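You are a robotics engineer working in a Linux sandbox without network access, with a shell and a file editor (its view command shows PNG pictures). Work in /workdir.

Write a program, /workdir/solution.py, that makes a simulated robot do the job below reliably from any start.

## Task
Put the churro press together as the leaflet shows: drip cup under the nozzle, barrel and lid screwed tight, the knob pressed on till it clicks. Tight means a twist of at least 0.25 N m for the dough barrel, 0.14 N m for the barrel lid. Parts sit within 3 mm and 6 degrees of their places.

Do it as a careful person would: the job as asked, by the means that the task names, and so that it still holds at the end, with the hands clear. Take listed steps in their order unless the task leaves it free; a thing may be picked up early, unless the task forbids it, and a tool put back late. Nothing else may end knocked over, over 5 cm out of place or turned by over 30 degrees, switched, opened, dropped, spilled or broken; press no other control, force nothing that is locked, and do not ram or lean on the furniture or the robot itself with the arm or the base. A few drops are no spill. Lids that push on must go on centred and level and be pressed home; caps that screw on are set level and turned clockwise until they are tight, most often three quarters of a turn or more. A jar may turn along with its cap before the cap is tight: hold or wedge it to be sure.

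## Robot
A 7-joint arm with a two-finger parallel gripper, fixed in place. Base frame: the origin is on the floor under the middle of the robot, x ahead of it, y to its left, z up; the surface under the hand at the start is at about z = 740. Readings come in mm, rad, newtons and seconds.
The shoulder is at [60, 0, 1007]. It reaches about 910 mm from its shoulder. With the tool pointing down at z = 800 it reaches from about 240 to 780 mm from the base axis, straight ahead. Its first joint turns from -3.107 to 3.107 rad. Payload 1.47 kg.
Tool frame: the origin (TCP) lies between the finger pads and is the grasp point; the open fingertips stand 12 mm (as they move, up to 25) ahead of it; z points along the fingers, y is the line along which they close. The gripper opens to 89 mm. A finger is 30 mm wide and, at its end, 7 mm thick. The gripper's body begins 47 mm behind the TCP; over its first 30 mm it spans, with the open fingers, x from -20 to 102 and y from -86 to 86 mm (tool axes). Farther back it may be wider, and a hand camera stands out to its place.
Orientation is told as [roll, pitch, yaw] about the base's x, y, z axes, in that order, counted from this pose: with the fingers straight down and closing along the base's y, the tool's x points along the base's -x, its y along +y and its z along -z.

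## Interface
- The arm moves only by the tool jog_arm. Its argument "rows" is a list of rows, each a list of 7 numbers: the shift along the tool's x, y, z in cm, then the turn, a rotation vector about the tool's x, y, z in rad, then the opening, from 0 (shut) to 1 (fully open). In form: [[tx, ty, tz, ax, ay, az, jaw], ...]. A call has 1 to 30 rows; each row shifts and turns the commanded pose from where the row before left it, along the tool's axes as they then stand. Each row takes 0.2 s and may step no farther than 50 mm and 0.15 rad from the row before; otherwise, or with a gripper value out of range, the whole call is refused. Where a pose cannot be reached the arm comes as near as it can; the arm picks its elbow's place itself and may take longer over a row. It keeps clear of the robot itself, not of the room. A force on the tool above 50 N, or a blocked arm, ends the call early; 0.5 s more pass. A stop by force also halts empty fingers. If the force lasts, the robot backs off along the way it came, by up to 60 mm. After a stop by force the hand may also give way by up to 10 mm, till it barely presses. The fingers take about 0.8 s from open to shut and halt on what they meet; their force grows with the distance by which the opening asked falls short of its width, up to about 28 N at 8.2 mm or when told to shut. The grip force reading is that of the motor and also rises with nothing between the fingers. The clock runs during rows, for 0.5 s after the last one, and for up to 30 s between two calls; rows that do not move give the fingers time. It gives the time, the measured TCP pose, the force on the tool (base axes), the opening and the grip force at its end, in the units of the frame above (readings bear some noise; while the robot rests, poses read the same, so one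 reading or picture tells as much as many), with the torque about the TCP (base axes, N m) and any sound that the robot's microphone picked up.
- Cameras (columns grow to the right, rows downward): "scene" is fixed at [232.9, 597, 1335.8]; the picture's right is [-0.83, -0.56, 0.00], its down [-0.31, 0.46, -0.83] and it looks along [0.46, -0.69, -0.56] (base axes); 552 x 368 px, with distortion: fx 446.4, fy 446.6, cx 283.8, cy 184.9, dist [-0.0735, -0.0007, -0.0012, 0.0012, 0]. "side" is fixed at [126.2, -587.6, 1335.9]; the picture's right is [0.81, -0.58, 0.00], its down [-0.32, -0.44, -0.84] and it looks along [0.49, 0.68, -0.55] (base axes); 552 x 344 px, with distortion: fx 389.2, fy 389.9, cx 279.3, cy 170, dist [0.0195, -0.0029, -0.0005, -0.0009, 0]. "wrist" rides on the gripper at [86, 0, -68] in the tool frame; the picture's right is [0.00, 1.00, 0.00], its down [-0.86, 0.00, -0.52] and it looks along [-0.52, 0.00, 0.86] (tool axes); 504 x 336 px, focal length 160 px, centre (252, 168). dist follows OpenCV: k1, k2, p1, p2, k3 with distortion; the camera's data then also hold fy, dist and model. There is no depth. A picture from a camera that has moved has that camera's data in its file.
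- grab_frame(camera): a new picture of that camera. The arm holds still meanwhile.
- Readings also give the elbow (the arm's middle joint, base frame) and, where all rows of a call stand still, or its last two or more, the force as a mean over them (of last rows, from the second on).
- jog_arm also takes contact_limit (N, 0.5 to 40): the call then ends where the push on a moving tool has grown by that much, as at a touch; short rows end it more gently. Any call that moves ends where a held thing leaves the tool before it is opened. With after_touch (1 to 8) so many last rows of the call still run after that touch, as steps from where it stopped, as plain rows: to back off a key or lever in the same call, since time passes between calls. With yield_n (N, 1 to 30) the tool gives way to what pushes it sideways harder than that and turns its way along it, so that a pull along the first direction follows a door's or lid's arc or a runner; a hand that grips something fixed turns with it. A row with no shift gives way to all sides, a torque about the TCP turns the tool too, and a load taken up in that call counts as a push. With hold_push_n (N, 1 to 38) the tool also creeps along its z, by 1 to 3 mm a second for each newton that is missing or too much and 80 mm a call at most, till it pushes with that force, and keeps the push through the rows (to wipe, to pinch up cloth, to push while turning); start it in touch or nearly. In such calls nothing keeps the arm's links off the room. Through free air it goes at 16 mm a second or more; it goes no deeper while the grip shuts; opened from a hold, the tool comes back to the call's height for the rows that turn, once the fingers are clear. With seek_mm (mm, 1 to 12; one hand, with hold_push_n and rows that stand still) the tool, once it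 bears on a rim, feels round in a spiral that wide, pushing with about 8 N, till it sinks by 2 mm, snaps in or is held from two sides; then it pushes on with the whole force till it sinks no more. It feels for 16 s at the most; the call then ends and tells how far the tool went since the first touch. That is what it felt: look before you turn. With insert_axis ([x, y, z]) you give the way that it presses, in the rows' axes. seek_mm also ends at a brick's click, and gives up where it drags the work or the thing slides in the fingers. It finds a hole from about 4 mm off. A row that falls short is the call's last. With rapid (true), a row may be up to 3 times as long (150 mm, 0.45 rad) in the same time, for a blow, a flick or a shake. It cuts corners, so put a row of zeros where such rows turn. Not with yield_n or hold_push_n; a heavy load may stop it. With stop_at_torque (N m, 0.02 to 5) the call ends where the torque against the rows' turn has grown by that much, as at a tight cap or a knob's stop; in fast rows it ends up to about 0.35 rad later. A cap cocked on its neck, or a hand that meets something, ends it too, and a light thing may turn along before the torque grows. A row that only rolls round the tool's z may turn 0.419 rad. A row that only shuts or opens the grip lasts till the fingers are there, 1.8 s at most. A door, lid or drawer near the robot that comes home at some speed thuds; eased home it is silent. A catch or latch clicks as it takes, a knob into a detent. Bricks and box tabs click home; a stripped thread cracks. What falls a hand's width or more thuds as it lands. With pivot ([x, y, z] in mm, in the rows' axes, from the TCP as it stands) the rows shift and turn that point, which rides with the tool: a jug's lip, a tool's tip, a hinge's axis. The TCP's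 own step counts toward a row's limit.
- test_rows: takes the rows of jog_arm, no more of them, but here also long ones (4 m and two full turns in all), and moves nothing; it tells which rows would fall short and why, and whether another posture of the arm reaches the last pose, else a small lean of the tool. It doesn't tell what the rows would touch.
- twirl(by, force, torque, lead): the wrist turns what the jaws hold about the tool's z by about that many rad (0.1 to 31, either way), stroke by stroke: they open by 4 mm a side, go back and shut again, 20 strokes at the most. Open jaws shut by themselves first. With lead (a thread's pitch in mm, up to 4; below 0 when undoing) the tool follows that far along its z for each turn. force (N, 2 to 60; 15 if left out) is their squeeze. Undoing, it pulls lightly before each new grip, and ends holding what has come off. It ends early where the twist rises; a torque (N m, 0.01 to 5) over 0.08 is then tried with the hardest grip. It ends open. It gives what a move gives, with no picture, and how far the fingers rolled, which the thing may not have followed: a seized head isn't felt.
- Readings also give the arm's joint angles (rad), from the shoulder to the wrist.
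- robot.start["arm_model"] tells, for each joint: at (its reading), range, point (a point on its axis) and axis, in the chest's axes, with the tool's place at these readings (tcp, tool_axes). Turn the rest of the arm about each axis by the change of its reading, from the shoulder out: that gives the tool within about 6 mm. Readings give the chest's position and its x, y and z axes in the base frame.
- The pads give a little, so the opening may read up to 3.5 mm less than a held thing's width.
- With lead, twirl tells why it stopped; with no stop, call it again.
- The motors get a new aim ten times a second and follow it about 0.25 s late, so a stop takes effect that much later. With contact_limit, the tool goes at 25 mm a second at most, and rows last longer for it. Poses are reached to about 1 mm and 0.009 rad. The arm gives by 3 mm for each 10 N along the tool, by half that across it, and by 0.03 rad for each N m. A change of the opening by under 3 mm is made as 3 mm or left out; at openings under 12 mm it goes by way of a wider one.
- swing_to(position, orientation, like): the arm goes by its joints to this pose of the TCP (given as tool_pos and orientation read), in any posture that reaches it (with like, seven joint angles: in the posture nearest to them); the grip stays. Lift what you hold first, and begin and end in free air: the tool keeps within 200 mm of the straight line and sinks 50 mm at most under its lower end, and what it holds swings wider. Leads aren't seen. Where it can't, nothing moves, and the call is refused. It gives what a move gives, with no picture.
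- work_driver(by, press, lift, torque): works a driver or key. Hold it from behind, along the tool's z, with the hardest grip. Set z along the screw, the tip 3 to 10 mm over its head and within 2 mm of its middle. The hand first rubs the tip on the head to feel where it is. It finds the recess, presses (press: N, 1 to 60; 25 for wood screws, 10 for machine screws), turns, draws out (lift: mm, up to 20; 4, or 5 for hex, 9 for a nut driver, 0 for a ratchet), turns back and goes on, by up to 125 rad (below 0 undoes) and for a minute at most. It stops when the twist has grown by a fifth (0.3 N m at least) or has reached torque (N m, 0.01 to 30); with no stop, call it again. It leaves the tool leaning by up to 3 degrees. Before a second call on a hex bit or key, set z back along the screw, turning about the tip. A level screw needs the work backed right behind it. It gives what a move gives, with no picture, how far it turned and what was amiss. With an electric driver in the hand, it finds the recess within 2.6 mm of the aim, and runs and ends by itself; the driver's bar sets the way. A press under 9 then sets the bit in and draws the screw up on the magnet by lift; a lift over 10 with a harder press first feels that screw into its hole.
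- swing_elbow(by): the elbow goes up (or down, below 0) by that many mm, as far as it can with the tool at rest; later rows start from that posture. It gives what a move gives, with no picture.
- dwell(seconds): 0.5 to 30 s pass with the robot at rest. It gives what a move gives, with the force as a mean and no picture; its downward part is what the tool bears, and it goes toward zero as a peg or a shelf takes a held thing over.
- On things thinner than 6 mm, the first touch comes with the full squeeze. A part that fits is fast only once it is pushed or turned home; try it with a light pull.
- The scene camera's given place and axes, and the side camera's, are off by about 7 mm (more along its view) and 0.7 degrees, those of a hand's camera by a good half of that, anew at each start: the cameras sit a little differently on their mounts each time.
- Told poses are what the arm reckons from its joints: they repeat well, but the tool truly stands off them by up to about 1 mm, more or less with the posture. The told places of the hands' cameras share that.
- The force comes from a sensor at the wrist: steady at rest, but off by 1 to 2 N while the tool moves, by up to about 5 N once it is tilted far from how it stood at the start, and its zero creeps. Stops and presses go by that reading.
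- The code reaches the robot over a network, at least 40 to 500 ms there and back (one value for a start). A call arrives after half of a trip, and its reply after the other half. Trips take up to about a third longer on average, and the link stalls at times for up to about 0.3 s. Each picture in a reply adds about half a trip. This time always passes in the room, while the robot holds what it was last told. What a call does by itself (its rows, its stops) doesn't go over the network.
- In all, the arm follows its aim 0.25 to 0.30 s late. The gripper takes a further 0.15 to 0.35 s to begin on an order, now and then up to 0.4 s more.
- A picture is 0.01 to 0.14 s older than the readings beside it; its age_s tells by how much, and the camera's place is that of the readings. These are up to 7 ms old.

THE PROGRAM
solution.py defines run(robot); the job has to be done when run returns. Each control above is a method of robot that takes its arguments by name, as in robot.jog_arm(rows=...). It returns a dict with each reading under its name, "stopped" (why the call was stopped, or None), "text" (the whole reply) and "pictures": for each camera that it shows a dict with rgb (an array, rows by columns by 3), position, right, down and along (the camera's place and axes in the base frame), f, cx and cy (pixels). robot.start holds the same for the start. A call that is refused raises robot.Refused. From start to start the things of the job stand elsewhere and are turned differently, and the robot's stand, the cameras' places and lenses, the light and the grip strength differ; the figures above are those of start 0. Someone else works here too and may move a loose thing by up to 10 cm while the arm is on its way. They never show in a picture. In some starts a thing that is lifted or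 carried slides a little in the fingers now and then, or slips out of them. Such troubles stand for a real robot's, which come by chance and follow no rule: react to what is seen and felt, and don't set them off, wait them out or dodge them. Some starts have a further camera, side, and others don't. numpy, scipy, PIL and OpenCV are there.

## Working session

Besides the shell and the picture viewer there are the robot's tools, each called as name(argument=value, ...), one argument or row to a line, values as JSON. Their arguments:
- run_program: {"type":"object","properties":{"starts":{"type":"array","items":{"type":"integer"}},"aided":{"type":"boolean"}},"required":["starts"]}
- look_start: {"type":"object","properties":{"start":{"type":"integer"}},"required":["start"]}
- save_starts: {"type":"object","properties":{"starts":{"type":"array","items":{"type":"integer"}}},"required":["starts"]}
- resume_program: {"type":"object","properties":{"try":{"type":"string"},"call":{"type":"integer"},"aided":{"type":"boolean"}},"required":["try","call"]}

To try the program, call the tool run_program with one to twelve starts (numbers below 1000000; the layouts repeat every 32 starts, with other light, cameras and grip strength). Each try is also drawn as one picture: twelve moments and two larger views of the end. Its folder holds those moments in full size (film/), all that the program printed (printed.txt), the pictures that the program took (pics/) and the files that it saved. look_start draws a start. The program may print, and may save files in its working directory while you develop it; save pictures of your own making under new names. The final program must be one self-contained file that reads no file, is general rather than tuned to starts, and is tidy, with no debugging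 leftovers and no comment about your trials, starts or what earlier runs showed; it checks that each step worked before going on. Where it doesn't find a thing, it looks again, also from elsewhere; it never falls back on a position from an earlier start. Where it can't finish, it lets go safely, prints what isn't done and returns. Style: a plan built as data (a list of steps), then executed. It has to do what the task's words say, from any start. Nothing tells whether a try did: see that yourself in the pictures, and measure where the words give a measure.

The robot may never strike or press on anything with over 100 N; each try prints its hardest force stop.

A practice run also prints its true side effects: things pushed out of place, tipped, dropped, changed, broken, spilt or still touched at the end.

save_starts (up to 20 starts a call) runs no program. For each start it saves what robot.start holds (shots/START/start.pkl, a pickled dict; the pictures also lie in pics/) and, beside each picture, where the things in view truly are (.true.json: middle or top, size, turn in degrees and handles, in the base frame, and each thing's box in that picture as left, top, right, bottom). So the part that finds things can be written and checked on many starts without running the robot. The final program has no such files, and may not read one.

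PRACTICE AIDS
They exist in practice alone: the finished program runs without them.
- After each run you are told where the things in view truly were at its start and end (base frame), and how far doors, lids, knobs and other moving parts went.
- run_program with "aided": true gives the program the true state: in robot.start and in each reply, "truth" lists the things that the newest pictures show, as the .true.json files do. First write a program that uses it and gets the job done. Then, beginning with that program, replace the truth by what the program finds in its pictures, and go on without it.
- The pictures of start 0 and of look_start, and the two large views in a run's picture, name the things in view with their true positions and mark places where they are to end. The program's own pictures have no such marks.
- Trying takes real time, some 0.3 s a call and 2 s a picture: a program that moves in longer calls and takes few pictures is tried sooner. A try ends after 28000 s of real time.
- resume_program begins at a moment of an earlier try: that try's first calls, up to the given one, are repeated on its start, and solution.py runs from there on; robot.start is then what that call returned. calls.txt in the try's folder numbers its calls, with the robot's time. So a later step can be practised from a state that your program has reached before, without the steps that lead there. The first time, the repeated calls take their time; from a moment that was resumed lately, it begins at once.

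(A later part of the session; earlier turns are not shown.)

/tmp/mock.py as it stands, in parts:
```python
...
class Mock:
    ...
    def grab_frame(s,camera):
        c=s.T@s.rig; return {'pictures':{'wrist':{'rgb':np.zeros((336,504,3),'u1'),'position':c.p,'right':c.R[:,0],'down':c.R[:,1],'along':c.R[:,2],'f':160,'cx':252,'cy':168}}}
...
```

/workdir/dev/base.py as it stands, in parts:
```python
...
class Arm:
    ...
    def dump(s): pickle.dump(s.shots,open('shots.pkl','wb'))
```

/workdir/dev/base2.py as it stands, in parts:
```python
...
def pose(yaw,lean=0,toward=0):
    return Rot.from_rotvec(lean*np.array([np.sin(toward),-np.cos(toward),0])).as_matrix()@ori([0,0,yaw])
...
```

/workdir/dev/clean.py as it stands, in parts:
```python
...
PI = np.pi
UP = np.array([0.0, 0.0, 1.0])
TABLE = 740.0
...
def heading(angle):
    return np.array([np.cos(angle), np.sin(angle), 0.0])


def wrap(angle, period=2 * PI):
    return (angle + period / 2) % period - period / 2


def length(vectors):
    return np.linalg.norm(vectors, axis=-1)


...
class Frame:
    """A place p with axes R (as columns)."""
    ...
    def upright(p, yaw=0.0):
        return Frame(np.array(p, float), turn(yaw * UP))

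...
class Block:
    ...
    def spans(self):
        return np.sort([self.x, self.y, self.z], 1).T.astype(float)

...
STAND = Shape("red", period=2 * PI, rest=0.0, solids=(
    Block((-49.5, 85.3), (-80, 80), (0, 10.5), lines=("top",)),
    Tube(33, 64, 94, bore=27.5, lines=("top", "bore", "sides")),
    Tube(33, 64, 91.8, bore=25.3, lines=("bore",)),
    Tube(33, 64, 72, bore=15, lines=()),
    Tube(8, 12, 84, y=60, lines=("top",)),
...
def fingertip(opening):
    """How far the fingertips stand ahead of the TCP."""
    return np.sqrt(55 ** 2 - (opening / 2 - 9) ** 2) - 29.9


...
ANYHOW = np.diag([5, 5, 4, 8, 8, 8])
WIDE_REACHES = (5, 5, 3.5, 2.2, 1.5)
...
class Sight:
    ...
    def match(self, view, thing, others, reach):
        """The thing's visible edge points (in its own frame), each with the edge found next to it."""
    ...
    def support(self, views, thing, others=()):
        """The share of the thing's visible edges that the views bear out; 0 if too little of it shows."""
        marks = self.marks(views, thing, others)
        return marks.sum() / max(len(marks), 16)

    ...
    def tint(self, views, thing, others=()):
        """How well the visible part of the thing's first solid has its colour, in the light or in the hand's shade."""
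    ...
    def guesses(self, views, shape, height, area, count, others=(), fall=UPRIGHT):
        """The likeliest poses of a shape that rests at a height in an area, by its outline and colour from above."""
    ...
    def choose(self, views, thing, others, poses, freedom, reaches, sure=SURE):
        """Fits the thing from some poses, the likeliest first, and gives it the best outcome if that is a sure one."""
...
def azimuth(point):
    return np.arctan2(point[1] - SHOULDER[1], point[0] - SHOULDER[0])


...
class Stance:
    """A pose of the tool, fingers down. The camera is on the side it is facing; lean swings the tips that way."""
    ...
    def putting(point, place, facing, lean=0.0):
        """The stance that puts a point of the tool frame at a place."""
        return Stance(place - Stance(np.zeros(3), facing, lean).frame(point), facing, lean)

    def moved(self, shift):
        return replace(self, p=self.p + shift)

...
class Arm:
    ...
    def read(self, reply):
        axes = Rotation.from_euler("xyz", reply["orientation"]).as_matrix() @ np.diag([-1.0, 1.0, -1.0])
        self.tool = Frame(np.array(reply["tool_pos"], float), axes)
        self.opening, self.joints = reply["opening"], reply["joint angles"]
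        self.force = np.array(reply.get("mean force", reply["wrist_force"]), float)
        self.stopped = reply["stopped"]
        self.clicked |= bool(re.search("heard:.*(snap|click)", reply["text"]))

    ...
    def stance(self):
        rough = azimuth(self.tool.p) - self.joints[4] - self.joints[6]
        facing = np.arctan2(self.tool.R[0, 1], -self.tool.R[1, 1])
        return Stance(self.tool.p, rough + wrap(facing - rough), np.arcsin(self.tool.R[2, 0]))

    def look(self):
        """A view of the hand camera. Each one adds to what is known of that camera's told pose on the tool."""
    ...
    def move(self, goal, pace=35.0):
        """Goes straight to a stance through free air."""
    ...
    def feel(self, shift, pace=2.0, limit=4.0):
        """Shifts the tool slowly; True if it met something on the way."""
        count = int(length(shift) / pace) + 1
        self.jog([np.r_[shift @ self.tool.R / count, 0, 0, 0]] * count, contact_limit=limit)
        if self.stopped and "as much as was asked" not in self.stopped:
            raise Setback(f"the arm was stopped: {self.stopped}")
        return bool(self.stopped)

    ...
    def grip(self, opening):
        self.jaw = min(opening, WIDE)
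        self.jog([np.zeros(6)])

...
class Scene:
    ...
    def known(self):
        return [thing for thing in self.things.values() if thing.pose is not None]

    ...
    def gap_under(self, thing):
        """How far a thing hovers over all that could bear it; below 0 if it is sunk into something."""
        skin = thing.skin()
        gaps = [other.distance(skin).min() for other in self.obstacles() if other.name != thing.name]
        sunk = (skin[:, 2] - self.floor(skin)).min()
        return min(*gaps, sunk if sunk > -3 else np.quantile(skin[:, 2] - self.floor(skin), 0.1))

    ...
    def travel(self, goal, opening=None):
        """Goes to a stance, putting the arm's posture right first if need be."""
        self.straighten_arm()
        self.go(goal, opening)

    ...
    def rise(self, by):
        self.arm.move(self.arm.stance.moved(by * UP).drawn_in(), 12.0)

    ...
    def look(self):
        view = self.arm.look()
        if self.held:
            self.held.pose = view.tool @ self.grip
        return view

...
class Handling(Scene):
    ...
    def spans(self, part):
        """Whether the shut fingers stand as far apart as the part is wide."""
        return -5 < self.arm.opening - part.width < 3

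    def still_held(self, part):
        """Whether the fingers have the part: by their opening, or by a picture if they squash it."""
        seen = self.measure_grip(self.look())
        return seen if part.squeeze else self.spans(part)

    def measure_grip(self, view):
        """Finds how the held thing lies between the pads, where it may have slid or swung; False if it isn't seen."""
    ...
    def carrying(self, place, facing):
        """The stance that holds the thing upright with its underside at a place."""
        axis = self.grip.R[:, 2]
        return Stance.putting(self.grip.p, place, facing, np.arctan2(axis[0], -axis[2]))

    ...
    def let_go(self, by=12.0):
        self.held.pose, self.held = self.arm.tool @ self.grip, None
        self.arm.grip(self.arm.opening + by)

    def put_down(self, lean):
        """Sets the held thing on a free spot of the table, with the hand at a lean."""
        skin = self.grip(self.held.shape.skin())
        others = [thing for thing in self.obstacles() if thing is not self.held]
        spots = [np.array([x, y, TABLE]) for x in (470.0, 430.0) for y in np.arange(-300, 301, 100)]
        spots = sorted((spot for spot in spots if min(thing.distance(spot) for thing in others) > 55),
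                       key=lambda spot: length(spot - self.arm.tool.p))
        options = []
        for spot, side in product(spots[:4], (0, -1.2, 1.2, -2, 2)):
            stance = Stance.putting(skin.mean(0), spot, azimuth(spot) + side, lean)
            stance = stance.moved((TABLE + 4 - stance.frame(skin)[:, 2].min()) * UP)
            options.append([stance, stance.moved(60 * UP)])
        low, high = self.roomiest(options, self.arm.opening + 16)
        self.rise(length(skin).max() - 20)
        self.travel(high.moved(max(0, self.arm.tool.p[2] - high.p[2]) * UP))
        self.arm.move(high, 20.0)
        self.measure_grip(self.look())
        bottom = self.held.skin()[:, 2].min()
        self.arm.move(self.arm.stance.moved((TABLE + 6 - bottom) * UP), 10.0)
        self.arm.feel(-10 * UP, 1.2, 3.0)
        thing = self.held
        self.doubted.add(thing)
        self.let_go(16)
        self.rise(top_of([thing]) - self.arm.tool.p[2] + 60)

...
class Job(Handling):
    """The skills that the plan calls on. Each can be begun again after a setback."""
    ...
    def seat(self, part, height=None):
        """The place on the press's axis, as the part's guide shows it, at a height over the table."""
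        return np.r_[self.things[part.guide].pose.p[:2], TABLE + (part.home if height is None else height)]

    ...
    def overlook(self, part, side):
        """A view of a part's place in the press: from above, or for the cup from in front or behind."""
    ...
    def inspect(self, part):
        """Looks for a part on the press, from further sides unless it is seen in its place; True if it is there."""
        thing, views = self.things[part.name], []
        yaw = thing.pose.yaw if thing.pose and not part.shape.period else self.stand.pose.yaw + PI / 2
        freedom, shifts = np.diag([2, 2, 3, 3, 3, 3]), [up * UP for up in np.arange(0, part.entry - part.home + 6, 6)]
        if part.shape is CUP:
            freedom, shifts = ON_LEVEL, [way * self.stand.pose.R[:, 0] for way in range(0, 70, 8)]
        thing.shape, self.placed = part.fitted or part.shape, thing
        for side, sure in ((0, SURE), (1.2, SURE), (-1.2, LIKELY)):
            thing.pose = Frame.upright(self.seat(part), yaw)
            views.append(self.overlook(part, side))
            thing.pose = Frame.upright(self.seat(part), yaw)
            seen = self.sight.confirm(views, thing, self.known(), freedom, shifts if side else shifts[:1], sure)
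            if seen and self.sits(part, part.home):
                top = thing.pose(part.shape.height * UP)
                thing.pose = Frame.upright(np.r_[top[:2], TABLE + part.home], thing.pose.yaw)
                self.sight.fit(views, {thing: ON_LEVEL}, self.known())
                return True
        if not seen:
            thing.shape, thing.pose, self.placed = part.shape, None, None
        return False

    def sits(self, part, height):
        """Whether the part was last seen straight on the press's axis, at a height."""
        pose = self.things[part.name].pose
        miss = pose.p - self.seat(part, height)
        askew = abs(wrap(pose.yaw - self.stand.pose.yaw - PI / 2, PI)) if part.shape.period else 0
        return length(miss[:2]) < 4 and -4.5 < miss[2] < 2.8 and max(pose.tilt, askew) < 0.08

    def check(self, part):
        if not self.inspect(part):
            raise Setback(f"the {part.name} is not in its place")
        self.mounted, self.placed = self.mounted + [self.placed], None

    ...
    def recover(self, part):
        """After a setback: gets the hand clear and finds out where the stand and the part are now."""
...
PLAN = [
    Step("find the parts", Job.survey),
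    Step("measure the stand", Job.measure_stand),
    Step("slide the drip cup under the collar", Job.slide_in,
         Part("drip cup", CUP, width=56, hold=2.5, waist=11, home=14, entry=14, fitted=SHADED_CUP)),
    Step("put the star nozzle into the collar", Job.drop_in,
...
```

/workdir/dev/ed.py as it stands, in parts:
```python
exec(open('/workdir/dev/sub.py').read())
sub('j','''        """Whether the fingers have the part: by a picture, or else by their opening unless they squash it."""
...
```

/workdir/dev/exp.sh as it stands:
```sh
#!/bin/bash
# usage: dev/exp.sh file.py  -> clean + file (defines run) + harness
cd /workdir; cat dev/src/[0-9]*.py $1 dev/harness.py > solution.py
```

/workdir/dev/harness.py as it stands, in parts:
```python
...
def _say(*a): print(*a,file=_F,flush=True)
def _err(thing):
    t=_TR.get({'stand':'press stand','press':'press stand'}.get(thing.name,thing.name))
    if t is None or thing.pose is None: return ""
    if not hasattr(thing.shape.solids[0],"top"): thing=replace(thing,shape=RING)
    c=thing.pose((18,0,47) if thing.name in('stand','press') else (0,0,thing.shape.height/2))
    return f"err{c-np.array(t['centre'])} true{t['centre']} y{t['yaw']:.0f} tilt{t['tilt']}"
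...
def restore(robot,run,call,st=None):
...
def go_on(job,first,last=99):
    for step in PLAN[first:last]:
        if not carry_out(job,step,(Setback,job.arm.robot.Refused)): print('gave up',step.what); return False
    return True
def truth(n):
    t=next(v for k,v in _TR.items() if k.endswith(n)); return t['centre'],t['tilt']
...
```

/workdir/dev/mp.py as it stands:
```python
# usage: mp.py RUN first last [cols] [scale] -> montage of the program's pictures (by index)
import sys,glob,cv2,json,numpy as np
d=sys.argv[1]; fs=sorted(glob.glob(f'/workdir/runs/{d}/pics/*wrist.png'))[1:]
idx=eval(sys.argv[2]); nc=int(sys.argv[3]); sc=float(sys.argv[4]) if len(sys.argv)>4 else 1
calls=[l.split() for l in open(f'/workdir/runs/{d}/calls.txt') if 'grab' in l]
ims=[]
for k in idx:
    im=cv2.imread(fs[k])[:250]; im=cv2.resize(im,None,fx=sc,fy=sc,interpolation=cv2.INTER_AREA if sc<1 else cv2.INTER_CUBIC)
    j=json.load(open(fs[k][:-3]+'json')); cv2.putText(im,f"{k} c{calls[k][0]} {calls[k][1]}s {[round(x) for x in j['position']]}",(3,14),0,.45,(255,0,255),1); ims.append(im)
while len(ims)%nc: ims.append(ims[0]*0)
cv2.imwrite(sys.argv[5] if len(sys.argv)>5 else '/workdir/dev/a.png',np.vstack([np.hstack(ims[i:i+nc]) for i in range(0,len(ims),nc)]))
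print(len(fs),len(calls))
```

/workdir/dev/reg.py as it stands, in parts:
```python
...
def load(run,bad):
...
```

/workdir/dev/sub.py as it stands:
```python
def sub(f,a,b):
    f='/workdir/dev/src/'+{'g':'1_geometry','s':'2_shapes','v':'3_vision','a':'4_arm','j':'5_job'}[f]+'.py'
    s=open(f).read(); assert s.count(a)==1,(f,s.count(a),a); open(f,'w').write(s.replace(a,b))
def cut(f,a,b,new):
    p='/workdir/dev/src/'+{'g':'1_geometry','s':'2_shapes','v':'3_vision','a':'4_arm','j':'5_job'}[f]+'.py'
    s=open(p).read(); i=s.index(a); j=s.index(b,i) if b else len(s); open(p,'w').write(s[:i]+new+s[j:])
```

View /workdir/dev/a.png

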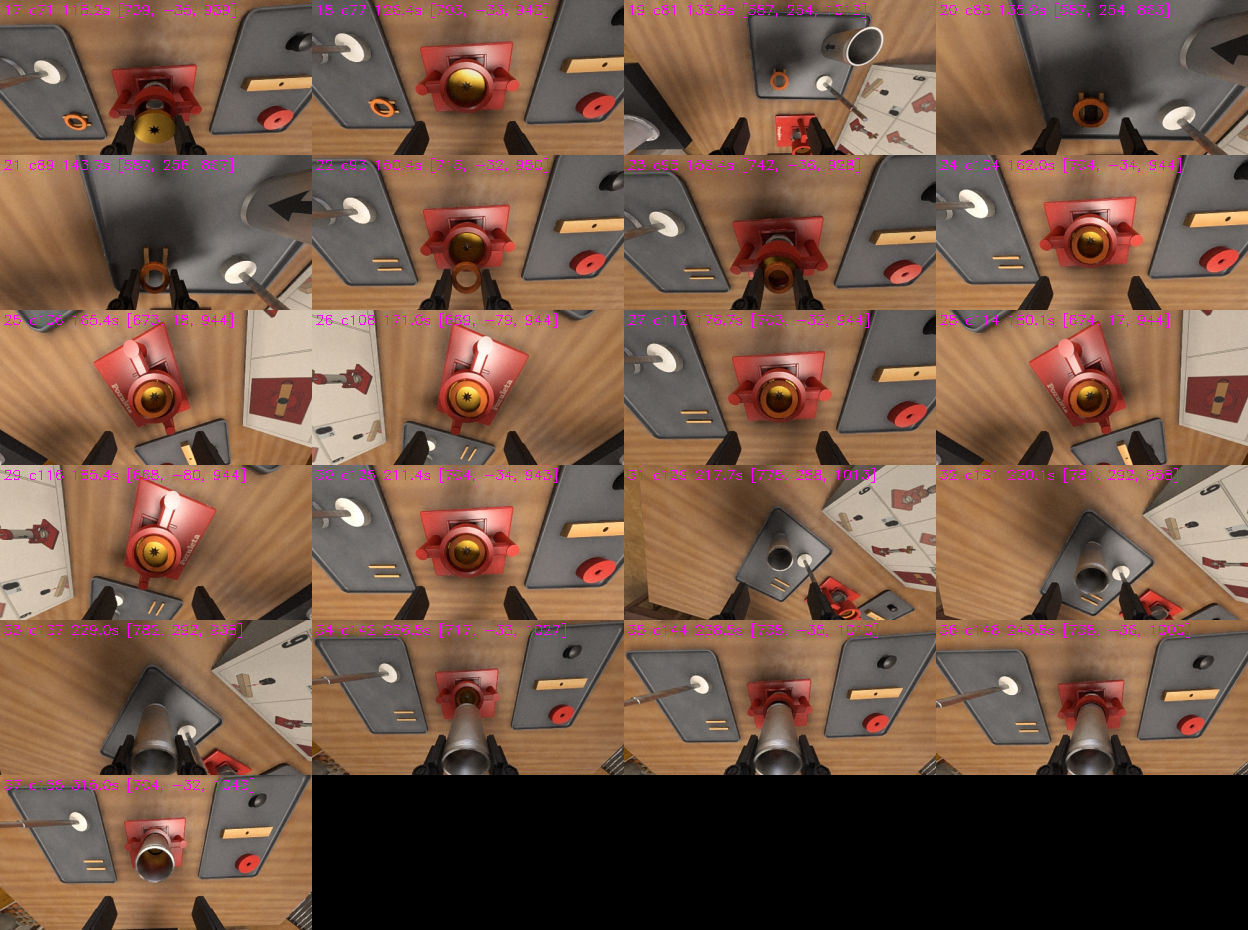

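```bash
cd /workdir; cat dev/e3.py; ls runs | grep -E "^05[0-9]|^060" | tr '\n' ' '; python - <<'EOF'
import pickle
st=pickle.load(open('/workdir/runs/060_start606/states.pkl','rb'))
prev=None
for k,s in st.items():
    cur=(s['held'],s['placed'],len(s['mounted']))
    if cur!=prev: print(k,cur,end='; ')
    prev=cur
EOF
sed -n '/== present sealing ring/,/== present dough/p' runs/060_start606/log.txt | cut -c1-190
```

```text
import os
def run(robot):
    j=Job(robot,PARTS.values()); a=j.arm; go_on(j,0,1); j.measured=True; seed=int(j.stand.pose.p[0]*7+j.stand.pose.p[1]*3); rng=np.random.default_rng(seed)
    names=NAMES[seed%len(NAMES)]
    for n in names:
        P=PARTS[n]; t=j.things[P.name]; _say('@@@@',n)
        try:
            j.pick(P,[0.0,0.12,.24]); home=t.pose.p.copy(); h=rng.uniform(60,115)
            j.rise(h); a.move(replace(a.stance,lean=a.stance.lean+rng.choice([-1,1])*rng.uniform(.35,.6)).drawn_in()); a.grip(a.opening+14); a.grip(0)
            robot.dwell(seconds=2); robot.grab_frame(camera='scene'); fell=truth(n); c0=robot.n
        except Setback as e: print(n,'setup',e); a.grip(WIDE); j.held=None; j.recover(P); continue
        for k in range(2):
            try:
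                j.recover(P); j.pick(P,[0.0,0.12,.24]); j.look(); break
            except (Setback,robot.Refused) as e: print('  ',e)
        print(n,f'h{h+25:.0f} call',c0,'fell',*fell,'->',truth(n)[1],'held' if j.held else 'NOT HELD',_err(t)[:19] if j.held else '',robot.n-c0,'calls')
        if j.held:
            try:
                j.travel(j.carrying(np.r_[home[:2],TABLE+P.shape.rest+8],a.stance.facing)); a.feel(-12*UP,1.5,3); j.let_go(14); j.rise(P.shape.height)
            except Setback as e: print('back',e); return
        else: a.grip(WIDE)
NAMES=[('nozzle','knob','barrel'),('knob','handle','plunger'),('lid','nozzle','barrel'),('knob','cup','plunger')]
051_start102 051_start206 051_start225 051_start230 051_start239 051_start279 051_start287 051_start98 052_start0 052_start4 053_start279 053_start301 053_start310 053_start323 053_start334 053_start345 053_start356 053_start367 054_start400 054_start403 054_start405 054_start410 054_start413 054_start417 054_start422 054_start425 054_start428 054_start434 055_start512 055_start514 055_start517 055_start519 055_start520 055_start522 055_start523 055_start529 055_start532 055_start536 055_start539 055_start540 056_start512 056_start514 056_start517 057_start514 058_start514 059_start514 060_start606 060_start607 060_start609 060_start612 060_start614 060_start615 060_start616 060_start619 060_start623 060_start626 060_start629 060_start631 0 (None, None, 0); 22 ('drip cup', None, 0); 32 (None, 'drip cup', 0); 47 (None, None, 1); 57 ('star nozzle', None, 1); 67 (None, 'star nozzle', 1); 71 (None, None, 2); 80 ('sealing ring', None, 2); 90 (None, 'sealing ring', 2); 94 (None, None, 3); 104 ('dough barrel', None, 3); 117 (None, 'dough barrel', 3); 124 (None, None, 4); 133 ('plunger', None, 4); 145 (None, 'plunger',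 4); 149 (None, None, 5); 156 ('barrel lid', None, 5); 170 (None, 'barrel lid', 5); 177 (None, None, 6); 186 ('cross handle', None, 6); 199 (None, 'cross handle', 6); 203 (None, None, 7); 212 ('top knob', None, 7); 227 (None, 'top knob', 7); 240 (None, None, 8); == present sealing ring
== pick sealing ring
== take sealing ring
#72 jog_3  t125.8 [618.3, -28.4, 948.3] [0.002, 0.007, 3.094] F[0.5, 0.4, -0.4] o88.8 g0.1  
#73 jog_15  t129.4 [571.3, 173.7, 949.4] [-0.003, 0.0, -1.552] F[0.1, 0.2, 0.0] o88.8 g0.1  
#74 jog_2  t131.2 [571.7, 173.8, 946.1] [-0.003, 0.0, -1.554] F[0.3, 0.2, -0.1] o70.7 g0.0  
#75 PIC 19
     confirm sealing ring ok 0.57/0.72 [571.2 173.8 751.6] y0.0 tilt0.0 d[-0.1 -0.  -0.2] 
     confirm dough barrel ok 0.74/0.56 [692.7 255.9 742.8] y0.7 tilt0.0 d[ 0.4  0.7 -0.9] 
     confirm plunger ok 0.58/0.77 [692.4 170.1 742.7] y0.0 tilt0.0 d[ 0.8  0.4 -0.3] 
#76 jog_5  t133.2 [572.0, 173.9, 795.1] [-0.002, 0.0, -1.552] F[0.3, 0.4, -0.1] o70.7 g0.1  
#77 PIC 20
     confirm sealing ring ok 0.55/0.71 [571.1 174.  751.4] y0.0 tilt0.0 d[-0.1  0.2 -0.2] 
#78 jog_5 {'contact_limit': 5.0} t135.2 [571.8, 173.5, 775.6] [-0.002, 0.0, -1.554] F[0.1, 0.4, 0.1] o70.7 g0.0  
#79 jog_2  t136.2 [570.7, 173.9, 775.6] [-0.002, 0.0, -1.552] F[-0.2, 0.3, -0.3] o70.7 g0.1  
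#80 jog_1  t137.8 [571.8, 174.4, 776.3] [-0.002, 0.002, -1.552] F[-0.28, 0.36, 0.9] o36.5 g4.1  
#81 jog_4  t139.2 [571.1, 174.3, 800.8] [-0.002, 0.0, -1.552] F[0.1, 0.1, -0.5] o36.5 g3.6  
#82 PIC 21
     confirm sealing ring ok 0.38/0.63 0.37/0.64 0.26/0.38 0.14/0.25 0.14/0.24 0.36/0.64 [570.9 173.5 775.6] y91.0 tilt0.4 d[ 0.3 -1.  -0.6] 
#83 jog_4  t141.2 [570.4, 174.6, 883.6] [0.007, 0.002, -1.552] F[-0.2, 0.8, -0.6] o36.5 g4.0  
#84 jog_15  t144.8 [632.3, -30.2, 883.1] [0.0, 0.002, 3.093] F[-0.3, 0.6, -0.4] o35.9 g4.0  
#85 jog_2  t145.9 [631.2, -27.9, 883.1] [0.005, 0.009, 3.093] F[-0.4, 0.8, 0.0] o35.9 g3.6  
#86 PIC 22
     confirm sealing ring ok 0.41/0.78 0.40/0.79 0.33/0.56 0.20/0.38 0.14/0.32 0.33/0.69 [631.3 -28.6 859.4] y-2.8 tilt1.7 d[ 0.7 -0.2  0.5] 
     confirm press ok 0.55/0.59 [653.1 -30.3 740.5] y179.9 tilt0.0 d[0.1 0.  0.5] 
#87 jog_4  t147.7 [653.8, -30.2, 865.0] [0.0, -0.017, 3.086] F[-0.3, 0.2, -0.1] o36.5 g3.7  
#88 PIC 23
     confirm sealing ring ok 0.52/0.77 0.51/0.77 0.28/0.54 0.27/0.54 0.15/0.27 0.24/0.47 [652.7 -30.3 840.5] y-3.3 tilt0.1 d[-0.2  0.2 -0.2] 
#89 jog_2  t149.3 [653.3, -30.3, 862.0] [-0.002, -0.016, 3.086] F[0.1, 0.6, 0.0] o36.5 g3.5  
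#90 jog_3 {'contact_limit': 4.0} t150.5 [653.4, -30.1, 859.1] [0.0, -0.017, 3.086] F[0.2, 0.5, 0.0] o36.5 g3.9  
== let_go 
#91 jog_1  t151.9 [653.4, -30.1, 859.2] [-0.002, -0.017, 3.086] F[0.14, 0.46, -0.06] o58.1 g0.0  
#92 jog_3  t153.1 [653.7, -30.4, 879.4] [-0.002, -0.016, 3.086] F[0.0, 0.1, -0.4] o58.1 g0.1  
== inspect sealing ring
#93 jog_2  t154.7 [618.0, -28.6, 875.7] [0.003, -0.003, 3.089] F[0.4, 0.4, -0.3] o88.8 g0.1  
#94 PIC 24
     confirm press ok 0.59/0.65 [652.9 -30.6 740.3] y179.8 tilt0.0 d[-0.1 -0.3  0.3] 
     confirm sealing ring ok 0.69/0.67 [653.3 -30.6 819.1] y-3.2 tilt0.7 d[0.5 0.1 1.1] 
== present dough barrel
```

```bash
cd /workdir; cat > /tmp/ed2.py <<'EOF'
exec(open('/workdir/dev/sub.py').read())
sub('a','''        self.opening, self.joints = reply["opening"], reply["joint angles"]
''','''        self.opening, self.pinch, self.joints = reply["opening"], reply["finger_force"], reply["joint angles"]
''')
sub('j','''        """Whether the fingers have the part: by their opening, or by a picture if they squash it."""
        seen = self.measure_grip(self.look())
        return seen if part.squeeze else self.spans(part)
''','''        """Whether the fingers have the part: by their opening, or by a picture and their force if they squash it."""
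        seen = self.measure_grip(self.look())
        return seen or self.arm.pinch > 0.7 if part.squeeze else self.spans(part)
''')
sub('j','''        self.arm.move(self.arm.stance.moved((TABLE + 6 - bottom) * UP), 10.0)
        self.arm.feel(-10 * UP, 1.2, 3.0)
''','''        if not self.arm.feel((TABLE + 6 - bottom) * UP, 5.0, 8.0):
            self.arm.feel(-10 * UP, 1.2, 3.0)
''')
sub('j','''        if not seen:
            thing.shape, thing.pose, self.placed = part.shape, None, None
        return False
''','''        if not seen:
            thing.shape = part.shape
            if not self.perches(part, views):
                thing.pose, self.placed = None, None
        return False

    def perches(self, part, views):
        """Whether the part has come down on the rim round its way in; that then is its pose."""
        thing, axis = self.things[part.name], self.seat(part)[:2]
        others = [other for other in self.known() if other is not thing]
        poses = [self.sight.guesses(views, part.shape, height, (axis - 36, axis + 36), 1, others)[0]
                 for height in TABLE + part.entry - np.array([0, 6, 12])]
        found = self.sight.choose(views, thing, others, poses, ANYHOW, WIDE_REACHES)
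        return found and self.sight.tint(views, thing, others) > 0.4 and self.gap_under(thing) < 5
''')
EOF
python /tmp/ed2.py
cat >> dev/harness.py <<'EOF'
_pf=Job.perches
def _perches(self,part,views):
    ok=_pf(self,part,views); t=self.things[part.name]; o=[x for x in self.known() if x is not t]
    _say('     perches',ok,f"{self.sight.support(views,t,o):.2f}/{self.sight.tint(views,t,o):.2f} gap {self.gap_under(t):.1f}",t.pose.p,f"tilt{np.degrees(t.pose.tilt):.1f}",_err(t)); return ok
Job.perches=_perches
EOF
cat > dev/e6.py <<'EOF'
import os,json
def run(robot):
    c=json.load(open('/workdir/dev/e6.json')); j=restore(robot,c['run'],c['call']); a=j.arm
    k=[s.part and s.part.name for s in PLAN].index(j.held.name); P=PLAN[k].part; rng=np.random.default_rng()
    for rep in range(c.get('reps',3)):
        r,ang,h=rng.uniform(*c['r']),rng.uniform(0,2*PI),rng.uniform(*c['h'])
        a.move(j.carrying(j.seat(P,P.entry+h)+r*heading(ang),a.stance.facing),10.); a.grip(a.opening+14); a.grip(a.opening if P.squeeze else 0) if 0 else None
        robot.dwell(seconds=1); robot.grab_frame(camera='wrist'); fell=truth(P.name); c0=robot.n; _say('@@@@ dropped',r,ang,h,fell)
        try:
            j.recover(P)
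        except Setback as e: print('recover:',e)
        print(P.name,f'r{r:.0f} h{h:.0f} fell off',np.round(np.array(fell[0])-j.seat(P,0)),'tilt',fell[1],'-> placed' if j.placed else '-> not on press',_err(j.things[P.name])[:20])
        ok=go_on(j,k,k+1); robot.grab_frame(camera='wrist'); t=truth(P.name); print('  ',ok,np.round(np.array(t[0])-j.seat(P,0)),t[1],robot.n-c0,'calls'); break
EOF
echo '{"run":"060_start606","call":86,"r":[12,20],"h":[10,25]}' > dev/e6.json; dev/exp.sh dev/e6.py; sed -n '/== present star/,/== present seal/p;/== present dough/,/== insert dough/p' runs/060_start606/log.txt | grep -E "PIC|==" | tr '\n' ' '
```

```text
== present star nozzle == pick star nozzle == take star nozzle #51 PIC 13 #53 PIC 14 #59 PIC 15 #63 PIC 16 #65 PIC 17 == let_go  == inspect star nozzle #71 PIC 18 == present sealing ring == present dough barrel == pick dough barrel == take dough barrel #98 PIC 25 #100 PIC 26 #106 PIC 27 #111 PIC 28 #113 PIC 29 == insert dough barrel 
```

resume_program(
  try="060_start606",
  call=86,
  aided=true,
)

```text
start 606: the program ran to its end; ended at 176 s after 21 calls; force stops 0; side effects: none; picture: runs/062_start606/film.png
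truly, at the start (base frame, mm): press stand middle [636.0, -30.0, 787.0], turned -90.0 degrees; drip cup middle [570.0, -225.0, 753.0], turned -90.0 degrees; star nozzle middle [572.0, 261.0, 753.0], turned -90.0 degrees; sealing ring middle [571.0, 174.0, 755.0], turned -90.0 degrees; plunger middle [691.0, 171.0, 827.0], turned -90.0 degrees; cross handle middle [660.0, -270.0, 753.0], turned -90.0 degrees; dough barrel middle [692.0, 256.0, 799.0], turned -90.0 degrees; barrel lid middle [570.0, -312.0, 753.0], turned -90.0 degrees; top knob middle [727.0, -270.0, 756.0], turned -90.0 degrees; grey parts tray middle [632.0, 216.0, 746.0], turned -90.0 degrees
truly, at the end (base frame, mm): press stand middle [636.0, -30.0, 787.0], turned -90.0 degrees; drip cup middle [653.0, -30.0, 763.0], turned -33.0 degrees; star nozzle middle [653.0, -30.0, 809.0], turned -177.0 degrees; sealing ring middle [645.0, -28.0, 834.0], turned 173.0 degrees; plunger middle [692.0, 171.0, 827.0], turned -90.0 degrees; cross handle middle [660.0, -270.0, 753.0], turned -90.0 degrees; dough barrel middle [692.0, 256.0, 799.0], turned -90.0 degrees; barrel lid middle [570.0, -312.0, 753.0], turned -90.0 degrees; top knob middle [727.0, -270.0, 756.0], turned -90.0 degrees; grey parts tray middle [632.0, 216.0, 746.0], turned -90.0 degrees; churro press leaflet middle [908.0, -58.0, 873.0], turned -93.0 degrees; grey spares tray middle [645.0, -270.0, 746.0], turned -90.0 degrees
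sealing ring r14 h16 fell off [-8.  2. 94.] tilt 33 -> placed err[  4.8  -2.4 -13.
   True [-8.  2. 94.] 33 16 calls
calls 21 pics 10 cpu 2
```

```bash
cd /workdir; cut -c1-220 runs/062_start606/log.txt; python dev/mp.py 062_start606 'range(1,9)' 3 0.85
```

```text
#1 PIC 0
#2 jog_3  t147.4 [639.8, -28.5, 875.1] [-0.002, -0.018, 3.093] F[0.0, 0.6, -0.5] o36.5 g3.3  
#3 jog_1  t148.6 [639.8, -28.6, 875.1] [-0.002, -0.018, 3.093] F[0.16, 0.53, -0.31] o50.8 g0.1  
#4 dwel0 {'seconds': 1} t150.2 [639.7, -28.6, 875.1] [-0.002, -0.018, 3.093] F[0.18, 0.54, -0.29] o50.8 g0.0  
#5 PIC 1
@@@@ dropped 13.858157724561671 3.0527425273610262 16.30268987463796 ([645.0, -28.0, 834.0], 33)
== recover sealing ring
#6 PIC 2
     confirm sealing ring FAILED 0.06/0.21 0.08/0.22 0.09/0.23 0.08/0.31 0.21/0.53 0.06/0.22 [639.  -29.  850.5] y-2.9 tilt0.1 d[0. 0. 0.] err[-6.  -1.  19.5] true[645.0, -28.0, 834.0] y173 tilt33
#7 jog_1  t152.1 [639.7, -28.6, 875.1] [-0.002, -0.018, 3.093] F[0.2, 0.52, -0.28] o64.8 g0.1  
#8 jog_4  t153.5 [639.2, -28.9, 905.2] [-0.002, -0.018, 3.091] F[-0.2, 0.3, -0.1] o64.8 g0.1  
== measure_stand 
== inspect sealing ring
#9 jog_2  t155.2 [618.0, -28.3, 875.5] [0.0, 0.004, 3.093] F[0.3, 0.4, 0.0] o88.8 g0.2  
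#10 PIC 3
     confirm press ok 0.54/0.63 [653.1 -30.2 740.1] y179.9 tilt0.0 d[0.2 0.1 0.1] err[-0.9 -0.2  0.1] true[636.0, -30.0, 787.0] y-90 tilt0
     confirm sealing ring FAILED 0.11/0.34 [653.1 -30.2 818. ] y-90.2 tilt0.0 d[0. 0. 0.] err[  8.1  -2.2 -13. ] true[645.0, -28.0, 834.0] y173 tilt33
#11 jog_11  t158.4 [638.8, -62.0, 876.5] [-0.002, 0.002, -1.997] F[0.0, 0.5, -0.1] o88.8 g0.1  
#12 PIC 4
     confirm press ok 0.53/0.55 [652.7 -30.4 739.7] y180.0 tilt0.0 d[-0.5 -0.3 -0.3] err[-1.3 -0.4 -0.3] true[636.0, -30.0, 787.0] y-90 tilt0
     confirm sealing ring FAILED 0.13/0.31 0.15/0.35 0.11/0.34 0.18/0.31 [653.1 -30.2 818. ] y-90.2 tilt0.0 d[0. 0. 0.] err[  8.1  -2.2 -13. ] true[645.0, -28.0, 834.0] y173 tilt33
#13 jog_21  t163.6 [642.5, 2.6, 876.4] [0.002, -0.002, 1.893] F[0.1, 0.2, -0.6] o88.8 g0.1  
#14 PIC 5
     confirm press ok 0.51/0.59 [652.5 -30.  739.7] y179.9 tilt0.0 d[-0.6  0.2 -0.3] err[-1.5  0.  -0.3] true[636.0, -30.0, 787.0] y-90 tilt0
     confirm sealing ring ok 0.19/0.31 0.17/0.33 0.16/0.32 0.15/0.33 [650.4 -29.7 816.3] y-90.2 tilt1.1 d[-2.7  0.5 -1.7] err[  5.4  -1.7 -14.7] true[645.0, -28.0, 834.0] y173 tilt33
== inspect sealing ring
#15 jog_11  t166.9 [618.5, -28.2, 876.6] [0.003, 0.004, 3.089] F[0.1, 0.4, -0.6] o88.8 g0.1  
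#16 PIC 6
     confirm press ok 0.55/0.65 [653.1 -30.3 740.3] y179.9 tilt0.0 d[-0.1 -0.1  0.3] err[-0.9 -0.3  0.3] true[636.0, -30.0, 787.0] y-90 tilt0
     confirm sealing ring FAILED 0.21/0.33 [653.1 -30.3 818. ] y-90.2 tilt0.0 d[0. 0. 0.] err[  8.1  -2.3 -13. ] true[645.0, -28.0, 834.0] y173 tilt33
#17 jog_12  t170.3 [638.5, -61.8, 876.3] [0.0, 0.0, -1.995] F[0.2, 0.3, -0.4] o88.8 g0.0  
#18 PIC 7
     confirm press ok 0.53/0.58 [652.8 -30.4 739.7] y179.9 tilt0.0 d[-0.3 -0.  -0.3] err[-1.2 -0.4 -0.3] true[636.0, -30.0, 787.0] y-90 tilt0
     confirm sealing ring FAILED 0.15/0.32 0.15/0.31 0.13/0.32 0.14/0.30 [653.1 -30.3 818. ] y-90.2 tilt0.0 d[0. 0. 0.] err[  8.1  -2.3 -13. ] true[645.0, -28.0, 834.0] y173 tilt33
#19 jog_21  t175.5 [642.0, 2.4, 875.9] [0.002, -0.005, 1.889] F[0.3, 0.1, -0.3] o88.8 g0.1  
#20 PIC 8
     confirm press ok 0.48/0.59 [652.7 -30.  739.9] y179.9 tilt0.0 d[-0.4  0.3 -0.1] err[-1.3  0.  -0.1] true[636.0, -30.0, 787.0] y-90 tilt0
     confirm sealing ring ok 0.19/0.31 0.16/0.32 0.13/0.32 0.14/0.31 [650.1 -30.  816.7] y-90.2 tilt0.6 d[-2.9  0.3 -1.3] err[  5.1  -2.  -14.3] true[645.0, -28.0, 834.0] y173 tilt33
#21 PIC 9
10 33
```

View /workdir/dev/a.png

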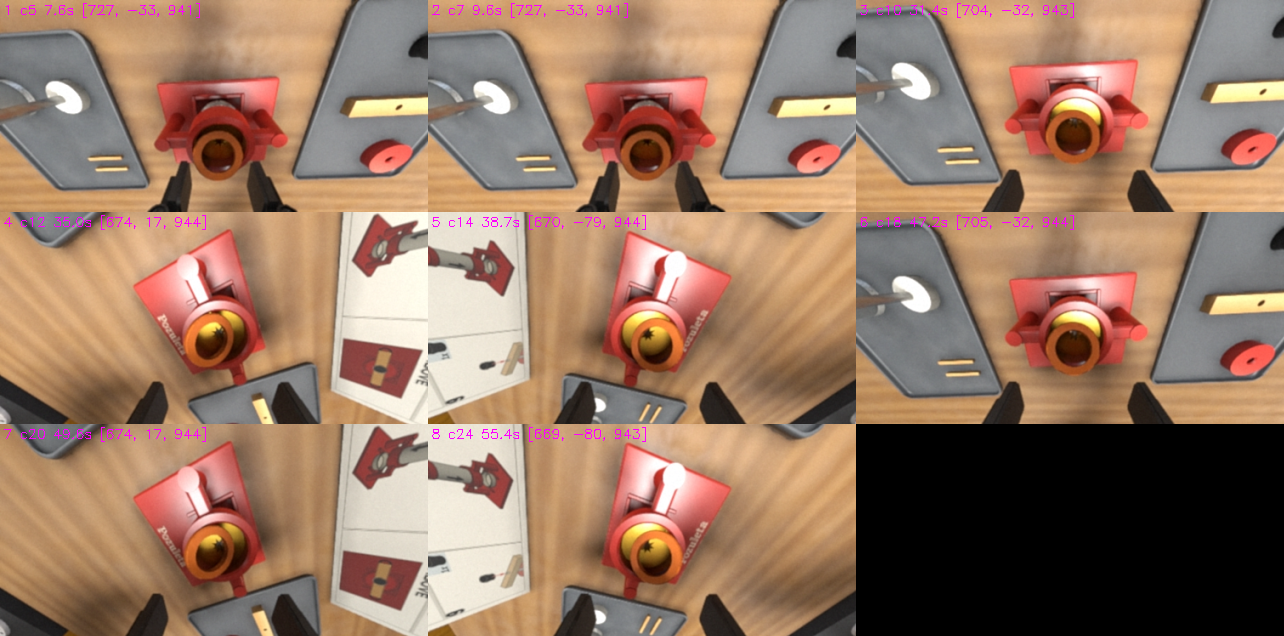

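```bash
cd /workdir; cat > dev/insp.py <<'EOF'
import glob,re,numpy as np,collections
D=collections.defaultdict(list)
for f in sorted(glob.glob('/workdir/runs/0[456]*/log.txt')):
    if f.split('/')[3][:3] in('062',): continue
    cur=None;n=0
    for l in open(f):
        if l.startswith('== '): cur=l[11:].strip() if l.startswith('== inspect') else None; n=0
        m=re.match(r'\s+confirm ([a-z ]+) (ok|FAILED) (\d\.\d\d)/(\d\.\d\d)',l)
        if cur and m and m[1]==cur:
            n+=1; D[cur].append((float(m[3]),float(m[4]),n,m[2],f.split('/')[3]))
for k,v in D.items():
    a=np.array([x[:2] for x in v if x[2]==1]); print(k,len(a),'support q',np.quantile(a[:,0],[0,.05,.1,.25,.5]).round(2),'tint q',np.quantile(a[:,1],[0,.05,.1,.25,.5]).round(2))
    print('   ',[(x[0],x[1],x[2],x[3][0],x[4].replace('_start',':')) for x in v if x[0]<0.33 or x[2]>1][:22])
EOF
python dev/insp.py
```

```text
barrel lid 56 support q [0.   0.38 0.53 0.62 0.67] tint q [0.   0.43 0.61 0.65 0.67]
    [(0.0, 0.0, 1, 'F', '040:0'), (0.0, 0.0, 2, 'F', '040:0'), (0.21, 0.0, 3, 'F', '040:0'), (0.0, 0.0, 1, 'F', '040:4'), (0.0, 0.0, 2, 'F', '040:4'), (0.07, 0.0, 3, 'F', '040:4'), (0.0, 0.0, 1, 'F', '040:5'), (0.0, 0.0, 2, 'F', '040:5'), (0.0, 0.0, 3, 'F', '040:5')]
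dough barrel 55 support q [0.25 0.53 0.54 0.61 0.66] tint q [0.05 0.22 0.32 0.39 0.45]
    [(0.29, 0.21, 1, 'F', '040:3'), (0.27, 0.12, 2, 'F', '040:3'), (0.28, 0.11, 3, 'F', '040:3'), (0.25, 0.05, 1, 'F', '043:19'), (0.2, 0.08, 2, 'F', '043:19'), (0.22, 0.08, 3, 'F', '043:19')]
drip cup 109 support q [0.28 0.33 0.38 0.46 0.56] tint q [0.08 0.2  0.26 0.36 0.53]
    [(0.37, 0.29, 2, 'F', '045:102'), (0.38, 0.28, 3, 'o', '045:102'), (0.31, 0.29, 1, 'F', '045:102'), (0.35, 0.32, 2, 'F', '045:102'), (0.37, 0.31, 3, 'F', '045:102'), (0.28, 0.43, 1, 'o', '051:102'), (0.29, 0.49, 1, 'o', '051:102'), (0.31, 0.69, 1, 'o', '051:206'), (0.32, 0.61, 1, 'o', '060:631')]
star nozzle 53 support q [0.32 0.42 0.48 0.61 0.69] tint q [0.27 0.36 0.4  0.46 0.49]
    [(0.32, 0.49, 1, 'o', '060:623')]
sealing ring 53 support q [0.59 0.64 0.66 0.72 0.81] tint q [0.29 0.49 0.52 0.59 0.63]
    []
plunger 55 support q [0.21 0.31 0.34 0.4  0.49] tint q [0.22 0.5  0.62 0.81 0.87]
    [(0.32, 0.91, 1, 'o', '056:514'), (0.3, 0.89, 1, 'o', '059:514'), (0.3, 0.9, 1, 'o', '060:623'), (0.21, 0.79, 1, 'F', '060:631'), (0.28, 0.89, 2, 'o', '060:631')]
cross handle 52 support q [0.52 0.54 0.56 0.63 0.7 ] tint q [0.24 0.29 0.42 0.51 0.62]
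    []
top knob 52 support q [0.48 0.6  0.62 0.65 0.68] tint q [0.31 0.4  0.42 0.47 0.49]
    []
```

```bash
cd /workdir; cat dev/reg3.py | head -40; cat dev/len.py | head -20
```

```text
# compare ways to rate a fit: true and false trials are fitted once, then rated in several ways
import sys
exec(open('/workdir/dev/reg2.py').read().split("def false_rows")[0])
def variants(S,views,g,O):
    out={}
    for view in views:
        cam=S.camera(view)
        pts,n,found,trust,off=S.match(view,g,O,1.2); pix=found-n*off[:,None]; t=n[:,::-1]*(1,-1)
        def d(w,h=.5): return view.colours(found+h*w)-view.colours(found-h*w)
        peak=length(d(n)); along=length(d(t)); along2=length(d(t,1.5))/3
        D=pix[:,None]-pix[None]; lat=np.abs((D*n[:,None]).sum(-1)); lon=np.abs((D*t[:,None]).sum(-1)); par=np.abs(n@n.T)>.9
        for name,k,al,tol,merge in (('base',0,along,.7,0),('k4',4,along,.7,0),('k16',16,along,.7,0),('k16b',16,along2,.7,0),('k16b t1',16,along2,1.,0),('k36b t1',36,along2,1.,0),('k16b m',16,along2,.7,3),('k36b t1 m',36,along2,1.,3)):
            m=trust*np.exp(-(off/tol)**2)*peak**2/(peak**2+k*al**2+1e-9)
            if merge and len(m):
                twin=par&(lon<2)&(lat>.7)&(lat<merge); m=np.maximum(m,(twin*m[None]).max(1))
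            out.setdefault(name,[]).extend(m)
    return {k:sum(v)/max(len(v),16) for k,v in out.items()}
def all_rows(run,bad):
    V,F=load(run,bad); rows=[]; rng=np.random.default_rng(1); lim=48 if run=='045_start98' else 16 if run=='045_start102' else 999
    for i,f in enumerate(F):
        if f['k']>lim or f['name'] not in f['T'] or not(f['ok'] or lim<999): continue
        t=f['T'][f['name']]; O=[o for o in f['T'].values() if o is not t]; S=f['S']; ctx=context(f)
        if ctx=='search' and f['k']>2 or ctx=='study': continue
        def trial(g,O,ctx,name,true,truth=None,fr=RESTING):
            S.fit(f['views'],{g:fr},O,reaches=(5,3.5,2.2,1.5,1.2))
            if truth is None or length((g.pose.p-truth.p)[:2])>8:
                rows.append(dict(run=run,k=f['k'],name=name,ctx=ctx,true=true,tint=S.tint(f['views'],g,O),**variants(S,f['views'],g,O)))
        trial(replace(t),O,ctx,f['name'],1)
        if ctx in('hover','search') or (ctx.startswith('press') or ctx=='far') and rng.random()<.4:
            trial(replace(t,pose=Frame.upright(t.pose.p+rng.uniform(10,60)*heading(rng.uniform(0,7)),t.pose.yaw+rng.normal()*.2)),O,ctx,f['name'],0,t.pose)
        if ctx=='seated':
            n=[p.name for p in PARTS].index(f['name'])
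            if n<7 and n>0:
                p=PARTS[n+1]; st=f['T']['stand']
                trial(Thing(p.name,p.fitted or p.shape,Frame.upright(np.r_[st.pose.p[:2],TABLE+p.home],st.pose.yaw+PI/2)),[o for o in f['T'].values() if o.name!=p.name],'seated',p.name,0,fr=np.diag([2,2,3,3,3,3]))
    return rows
if __name__=='__main__':
    from multiprocessing import Pool
    cv2.setNumThreads(1)
    for bad in (0,1):
exec(open('/workdir/dev/lib.py').read())
import collections
rows=[]
for d in sorted(glob.glob('/workdir/runs/0[45]*')):
    run=d.split('/')[-1]
    if run[:3] not in sys.argv[1].split(',') or not os.path.exists(d+'/fits.pkl'): continue
    V,F=run_data(run); st=pickle.load(open(d+'/states.pkl','rb')); last=st[max(st)]
    trays=[Thing('tray',TRAY,Frame(*e)) for e in st[sorted(st)[12]]['trays']]
    for f in F:
        if f['name']!='cross handle' or f['kind']!='confirm' or not f['ok']: continue
        S=f['S']; S.balance(V[:3],trays); t=f['T'][f['name']]; o=[x for x in f['T'].values() if x is not t]
        loc=f['views'][-1].tool.local(t.pose.p); kind='held' if length(loc)<36 else 'press' if t.pose.p[2]>900 else 'near' if length(loc)<80 else 'far'
        ms=[]
        for sh in [0*UP,*t.lengthwise()]:
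            g=replace(t,pose=Frame(t.pose.p+sh,t.pose.R)); S.fit(f['views'],{g:RESTING},o,reaches=(5,3.5,2.2,1.5,1.2))
            ms.append((S.merit(f['views'],g,o),(g.pose.p-t.pose.p)@t.pose.R[:,0]))
        true=ms[0][0]; fal=max([m for m in ms if abs(m[1])>3],default=(0,0)); rows.append((kind,true-fal[0],true,fal,run,f['k']))
for kind in ('far','near','held','press'):
    r=sorted([x for x in rows if x[0]==kind],key=lambda x:x[1]); print(kind,len(r),np.quantile([x[1] for x in r],[0,.1,.5,1]),[(x[4],x[5],round(x[2],2),round(x[3][0],2),round(x[3][1])) for x in r[:4]])
```

```bash
cd /workdir; cat dev/lib.py | head -40; cat > dev/e7.py <<'EOF'
import os,json
def run(robot):
    c=json.load(open('/workdir/dev/e6.json')); j=restore(robot,c['run'],c['call']); a=j.arm
    k=[s.part and s.part.name for s in PLAN].index(j.held.name); P=PLAN[k].part; rng=np.random.default_rng()
    r,ang,h=rng.uniform(*c['r']),rng.uniform(0,2*PI),rng.uniform(*c['h'])
    a.move(j.carrying(j.seat(P,P.entry+h)+r*heading(ang),a.stance.facing),10.); t=j.held; j.let_go(14); j.rise(30); out=[]
    for rep in range(7):
        t.pose=Frame.upright(j.seat(P)); j.placed=t; n=len(robot.shots)
        views=[j.overlook(P,side) for side in (0,1.2,-1.2)]
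        cen,tilt=truth(P.name); off=np.array(cen)-j.seat(P,0); out.append((n,P.name,cen,tilt)); print(np.round(off),tilt,end='; ')
        if tilt<3 and off[2]<P.home+12 or length(off[:2])>40: break
        axis=j.seat(P,0); d=length(off[:2]); outward=off*(1,1,0)/max(d,1e-3)
        facing=azimuth(axis)+wrap(np.arctan2(off[1],off[0])+PI/2-azimuth(axis),PI)
        over=Stance.putting((0,0,fingertip(18)),axis+(STAND.height+30)*UP,facing); a.grip(18)
        j.travel(over.moved((d+50)*outward)); a.feel(-29*UP,2.); a.feel(-(9+24.5*(1-np.cos(np.radians(tilt)))+(5 if tilt<5 else 2.5))*outward,1.5); j.rise(29)
    _pk.dump(out,open('samples.pkl','wb'))
EOF
echo '{"run":"060_start606","call":86,"r":[22,26],"h":[6,10]}' > dev/e6.json; dev/exp.sh dev/e7.py
```

```text
import glob,pickle,time,json,sys,os
for f in sorted(glob.glob('/workdir/dev/src/[0-9]*.py')): exec(compile(open(f).read(),f,'exec'))
np.set_printoptions(suppress=True,precision=2,linewidth=170)
SH={'press stand':STAND,'drip cup':CUP,'star nozzle':NOZZLE,'sealing ring':RING,'plunger':PLUNGER,'cross handle':HANDLE,'dough barrel':BARREL,'barrel lid':LID,'top knob':KNOB}
def toolof(st): return Frame(np.array(st['tool_pos'],float),Rotation.from_euler('xyz',st['orientation']).as_matrix()@np.diag([-1.,1,-1]))
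def views_of(run):
    S=[s for s in pickle.load(open(f'/workdir/runs/{run}/shots.pkl','rb')) if 'wrist' in s['pictures']]
    V=[]; st=pickle.load(open(f'/workdir/shots/{run.split("start")[1]}/start.pkl','rb')); rig=toolof(st).inverse()@camera_frame(st['pictures']['wrist'])
    for s in S:
        v=View(s['pictures']['wrist'],rig,s['state']['opening']); v.raw=s['pictures']['wrist']['rgb']; v.truth=s.get('truth'); V.append(v)
    return V
def true_things(truth):
    out={}
    for t in truth:
        if t['name'] not in SH: continue
        sh=SH[t['name']]; c=np.array(t['centre'],float); yaw=np.radians(t['yaw']); c[2]=t['foot_top_z'][0]
        if sh is STAND: yaw-=PI/2; c-=18*heading(yaw)
        out[t['name']]=Thing(t['name'],sh,Frame.upright(c,yaw))
    return out
def overlay(sight,v,things,box=None,sc=3,others=None):
    im=cv2.resize(v.raw[...,::-1],None,fx=sc,fy=sc,interpolation=cv2.INTER_CUBIC)
    for t in things:
        pts,n,found,trust,off=sight.match(v,t,others or things,1.2)
        for q,w,o in zip((v.pixels(sight.camera(v),t.pose(pts))+.5)*sc-.5,trust,off):
            cv2.circle(im,(int(q[0]*16),int(q[1]*16)),16,(0,255,0) if w>.5 and abs(o)<.6 else (255,0,255),-1,cv2.LINE_AA,4)
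    if box: im=im[int(box[1]*sc):int(box[3]*sc),int(box[0]*sc):int(box[2]*sc)]
    return im
def tile(ims,nc,path='/workdir/dev/a.png'):
    ims=list(ims)
    while len(ims)%nc: ims.append(ims[0]*0)
    cv2.imwrite(path,np.vstack([np.hstack(ims[i:i+nc]) for i in range(0,len(ims),nc)]))
def mvec(m): return np.r_[m.p,Rotation.from_matrix(m.R).as_rotvec()*100]
STARTS=(0,1,2,3,5,6,7,9,14,17,20,21)
def sight_of(s):
    S=Sight(); S.mount=Frame.upright((0,0,0)).nudged(np.array(json.load(open('/workdir/dev/cal.json'))[str(s)])); return S
NAMES={**SH,'stand':STAND}
def dec(e):
    if isinstance(e,str): return globals()[e]
    def so(x): return Mapped(so(x[0]),x[1],x[2]) if len(x)==3 else globals()[x[0]].solids[x[1]]
    return replace(globals()[e[0]],solids=tuple(so(x) for x in e[1]),shiny=e[2])
```

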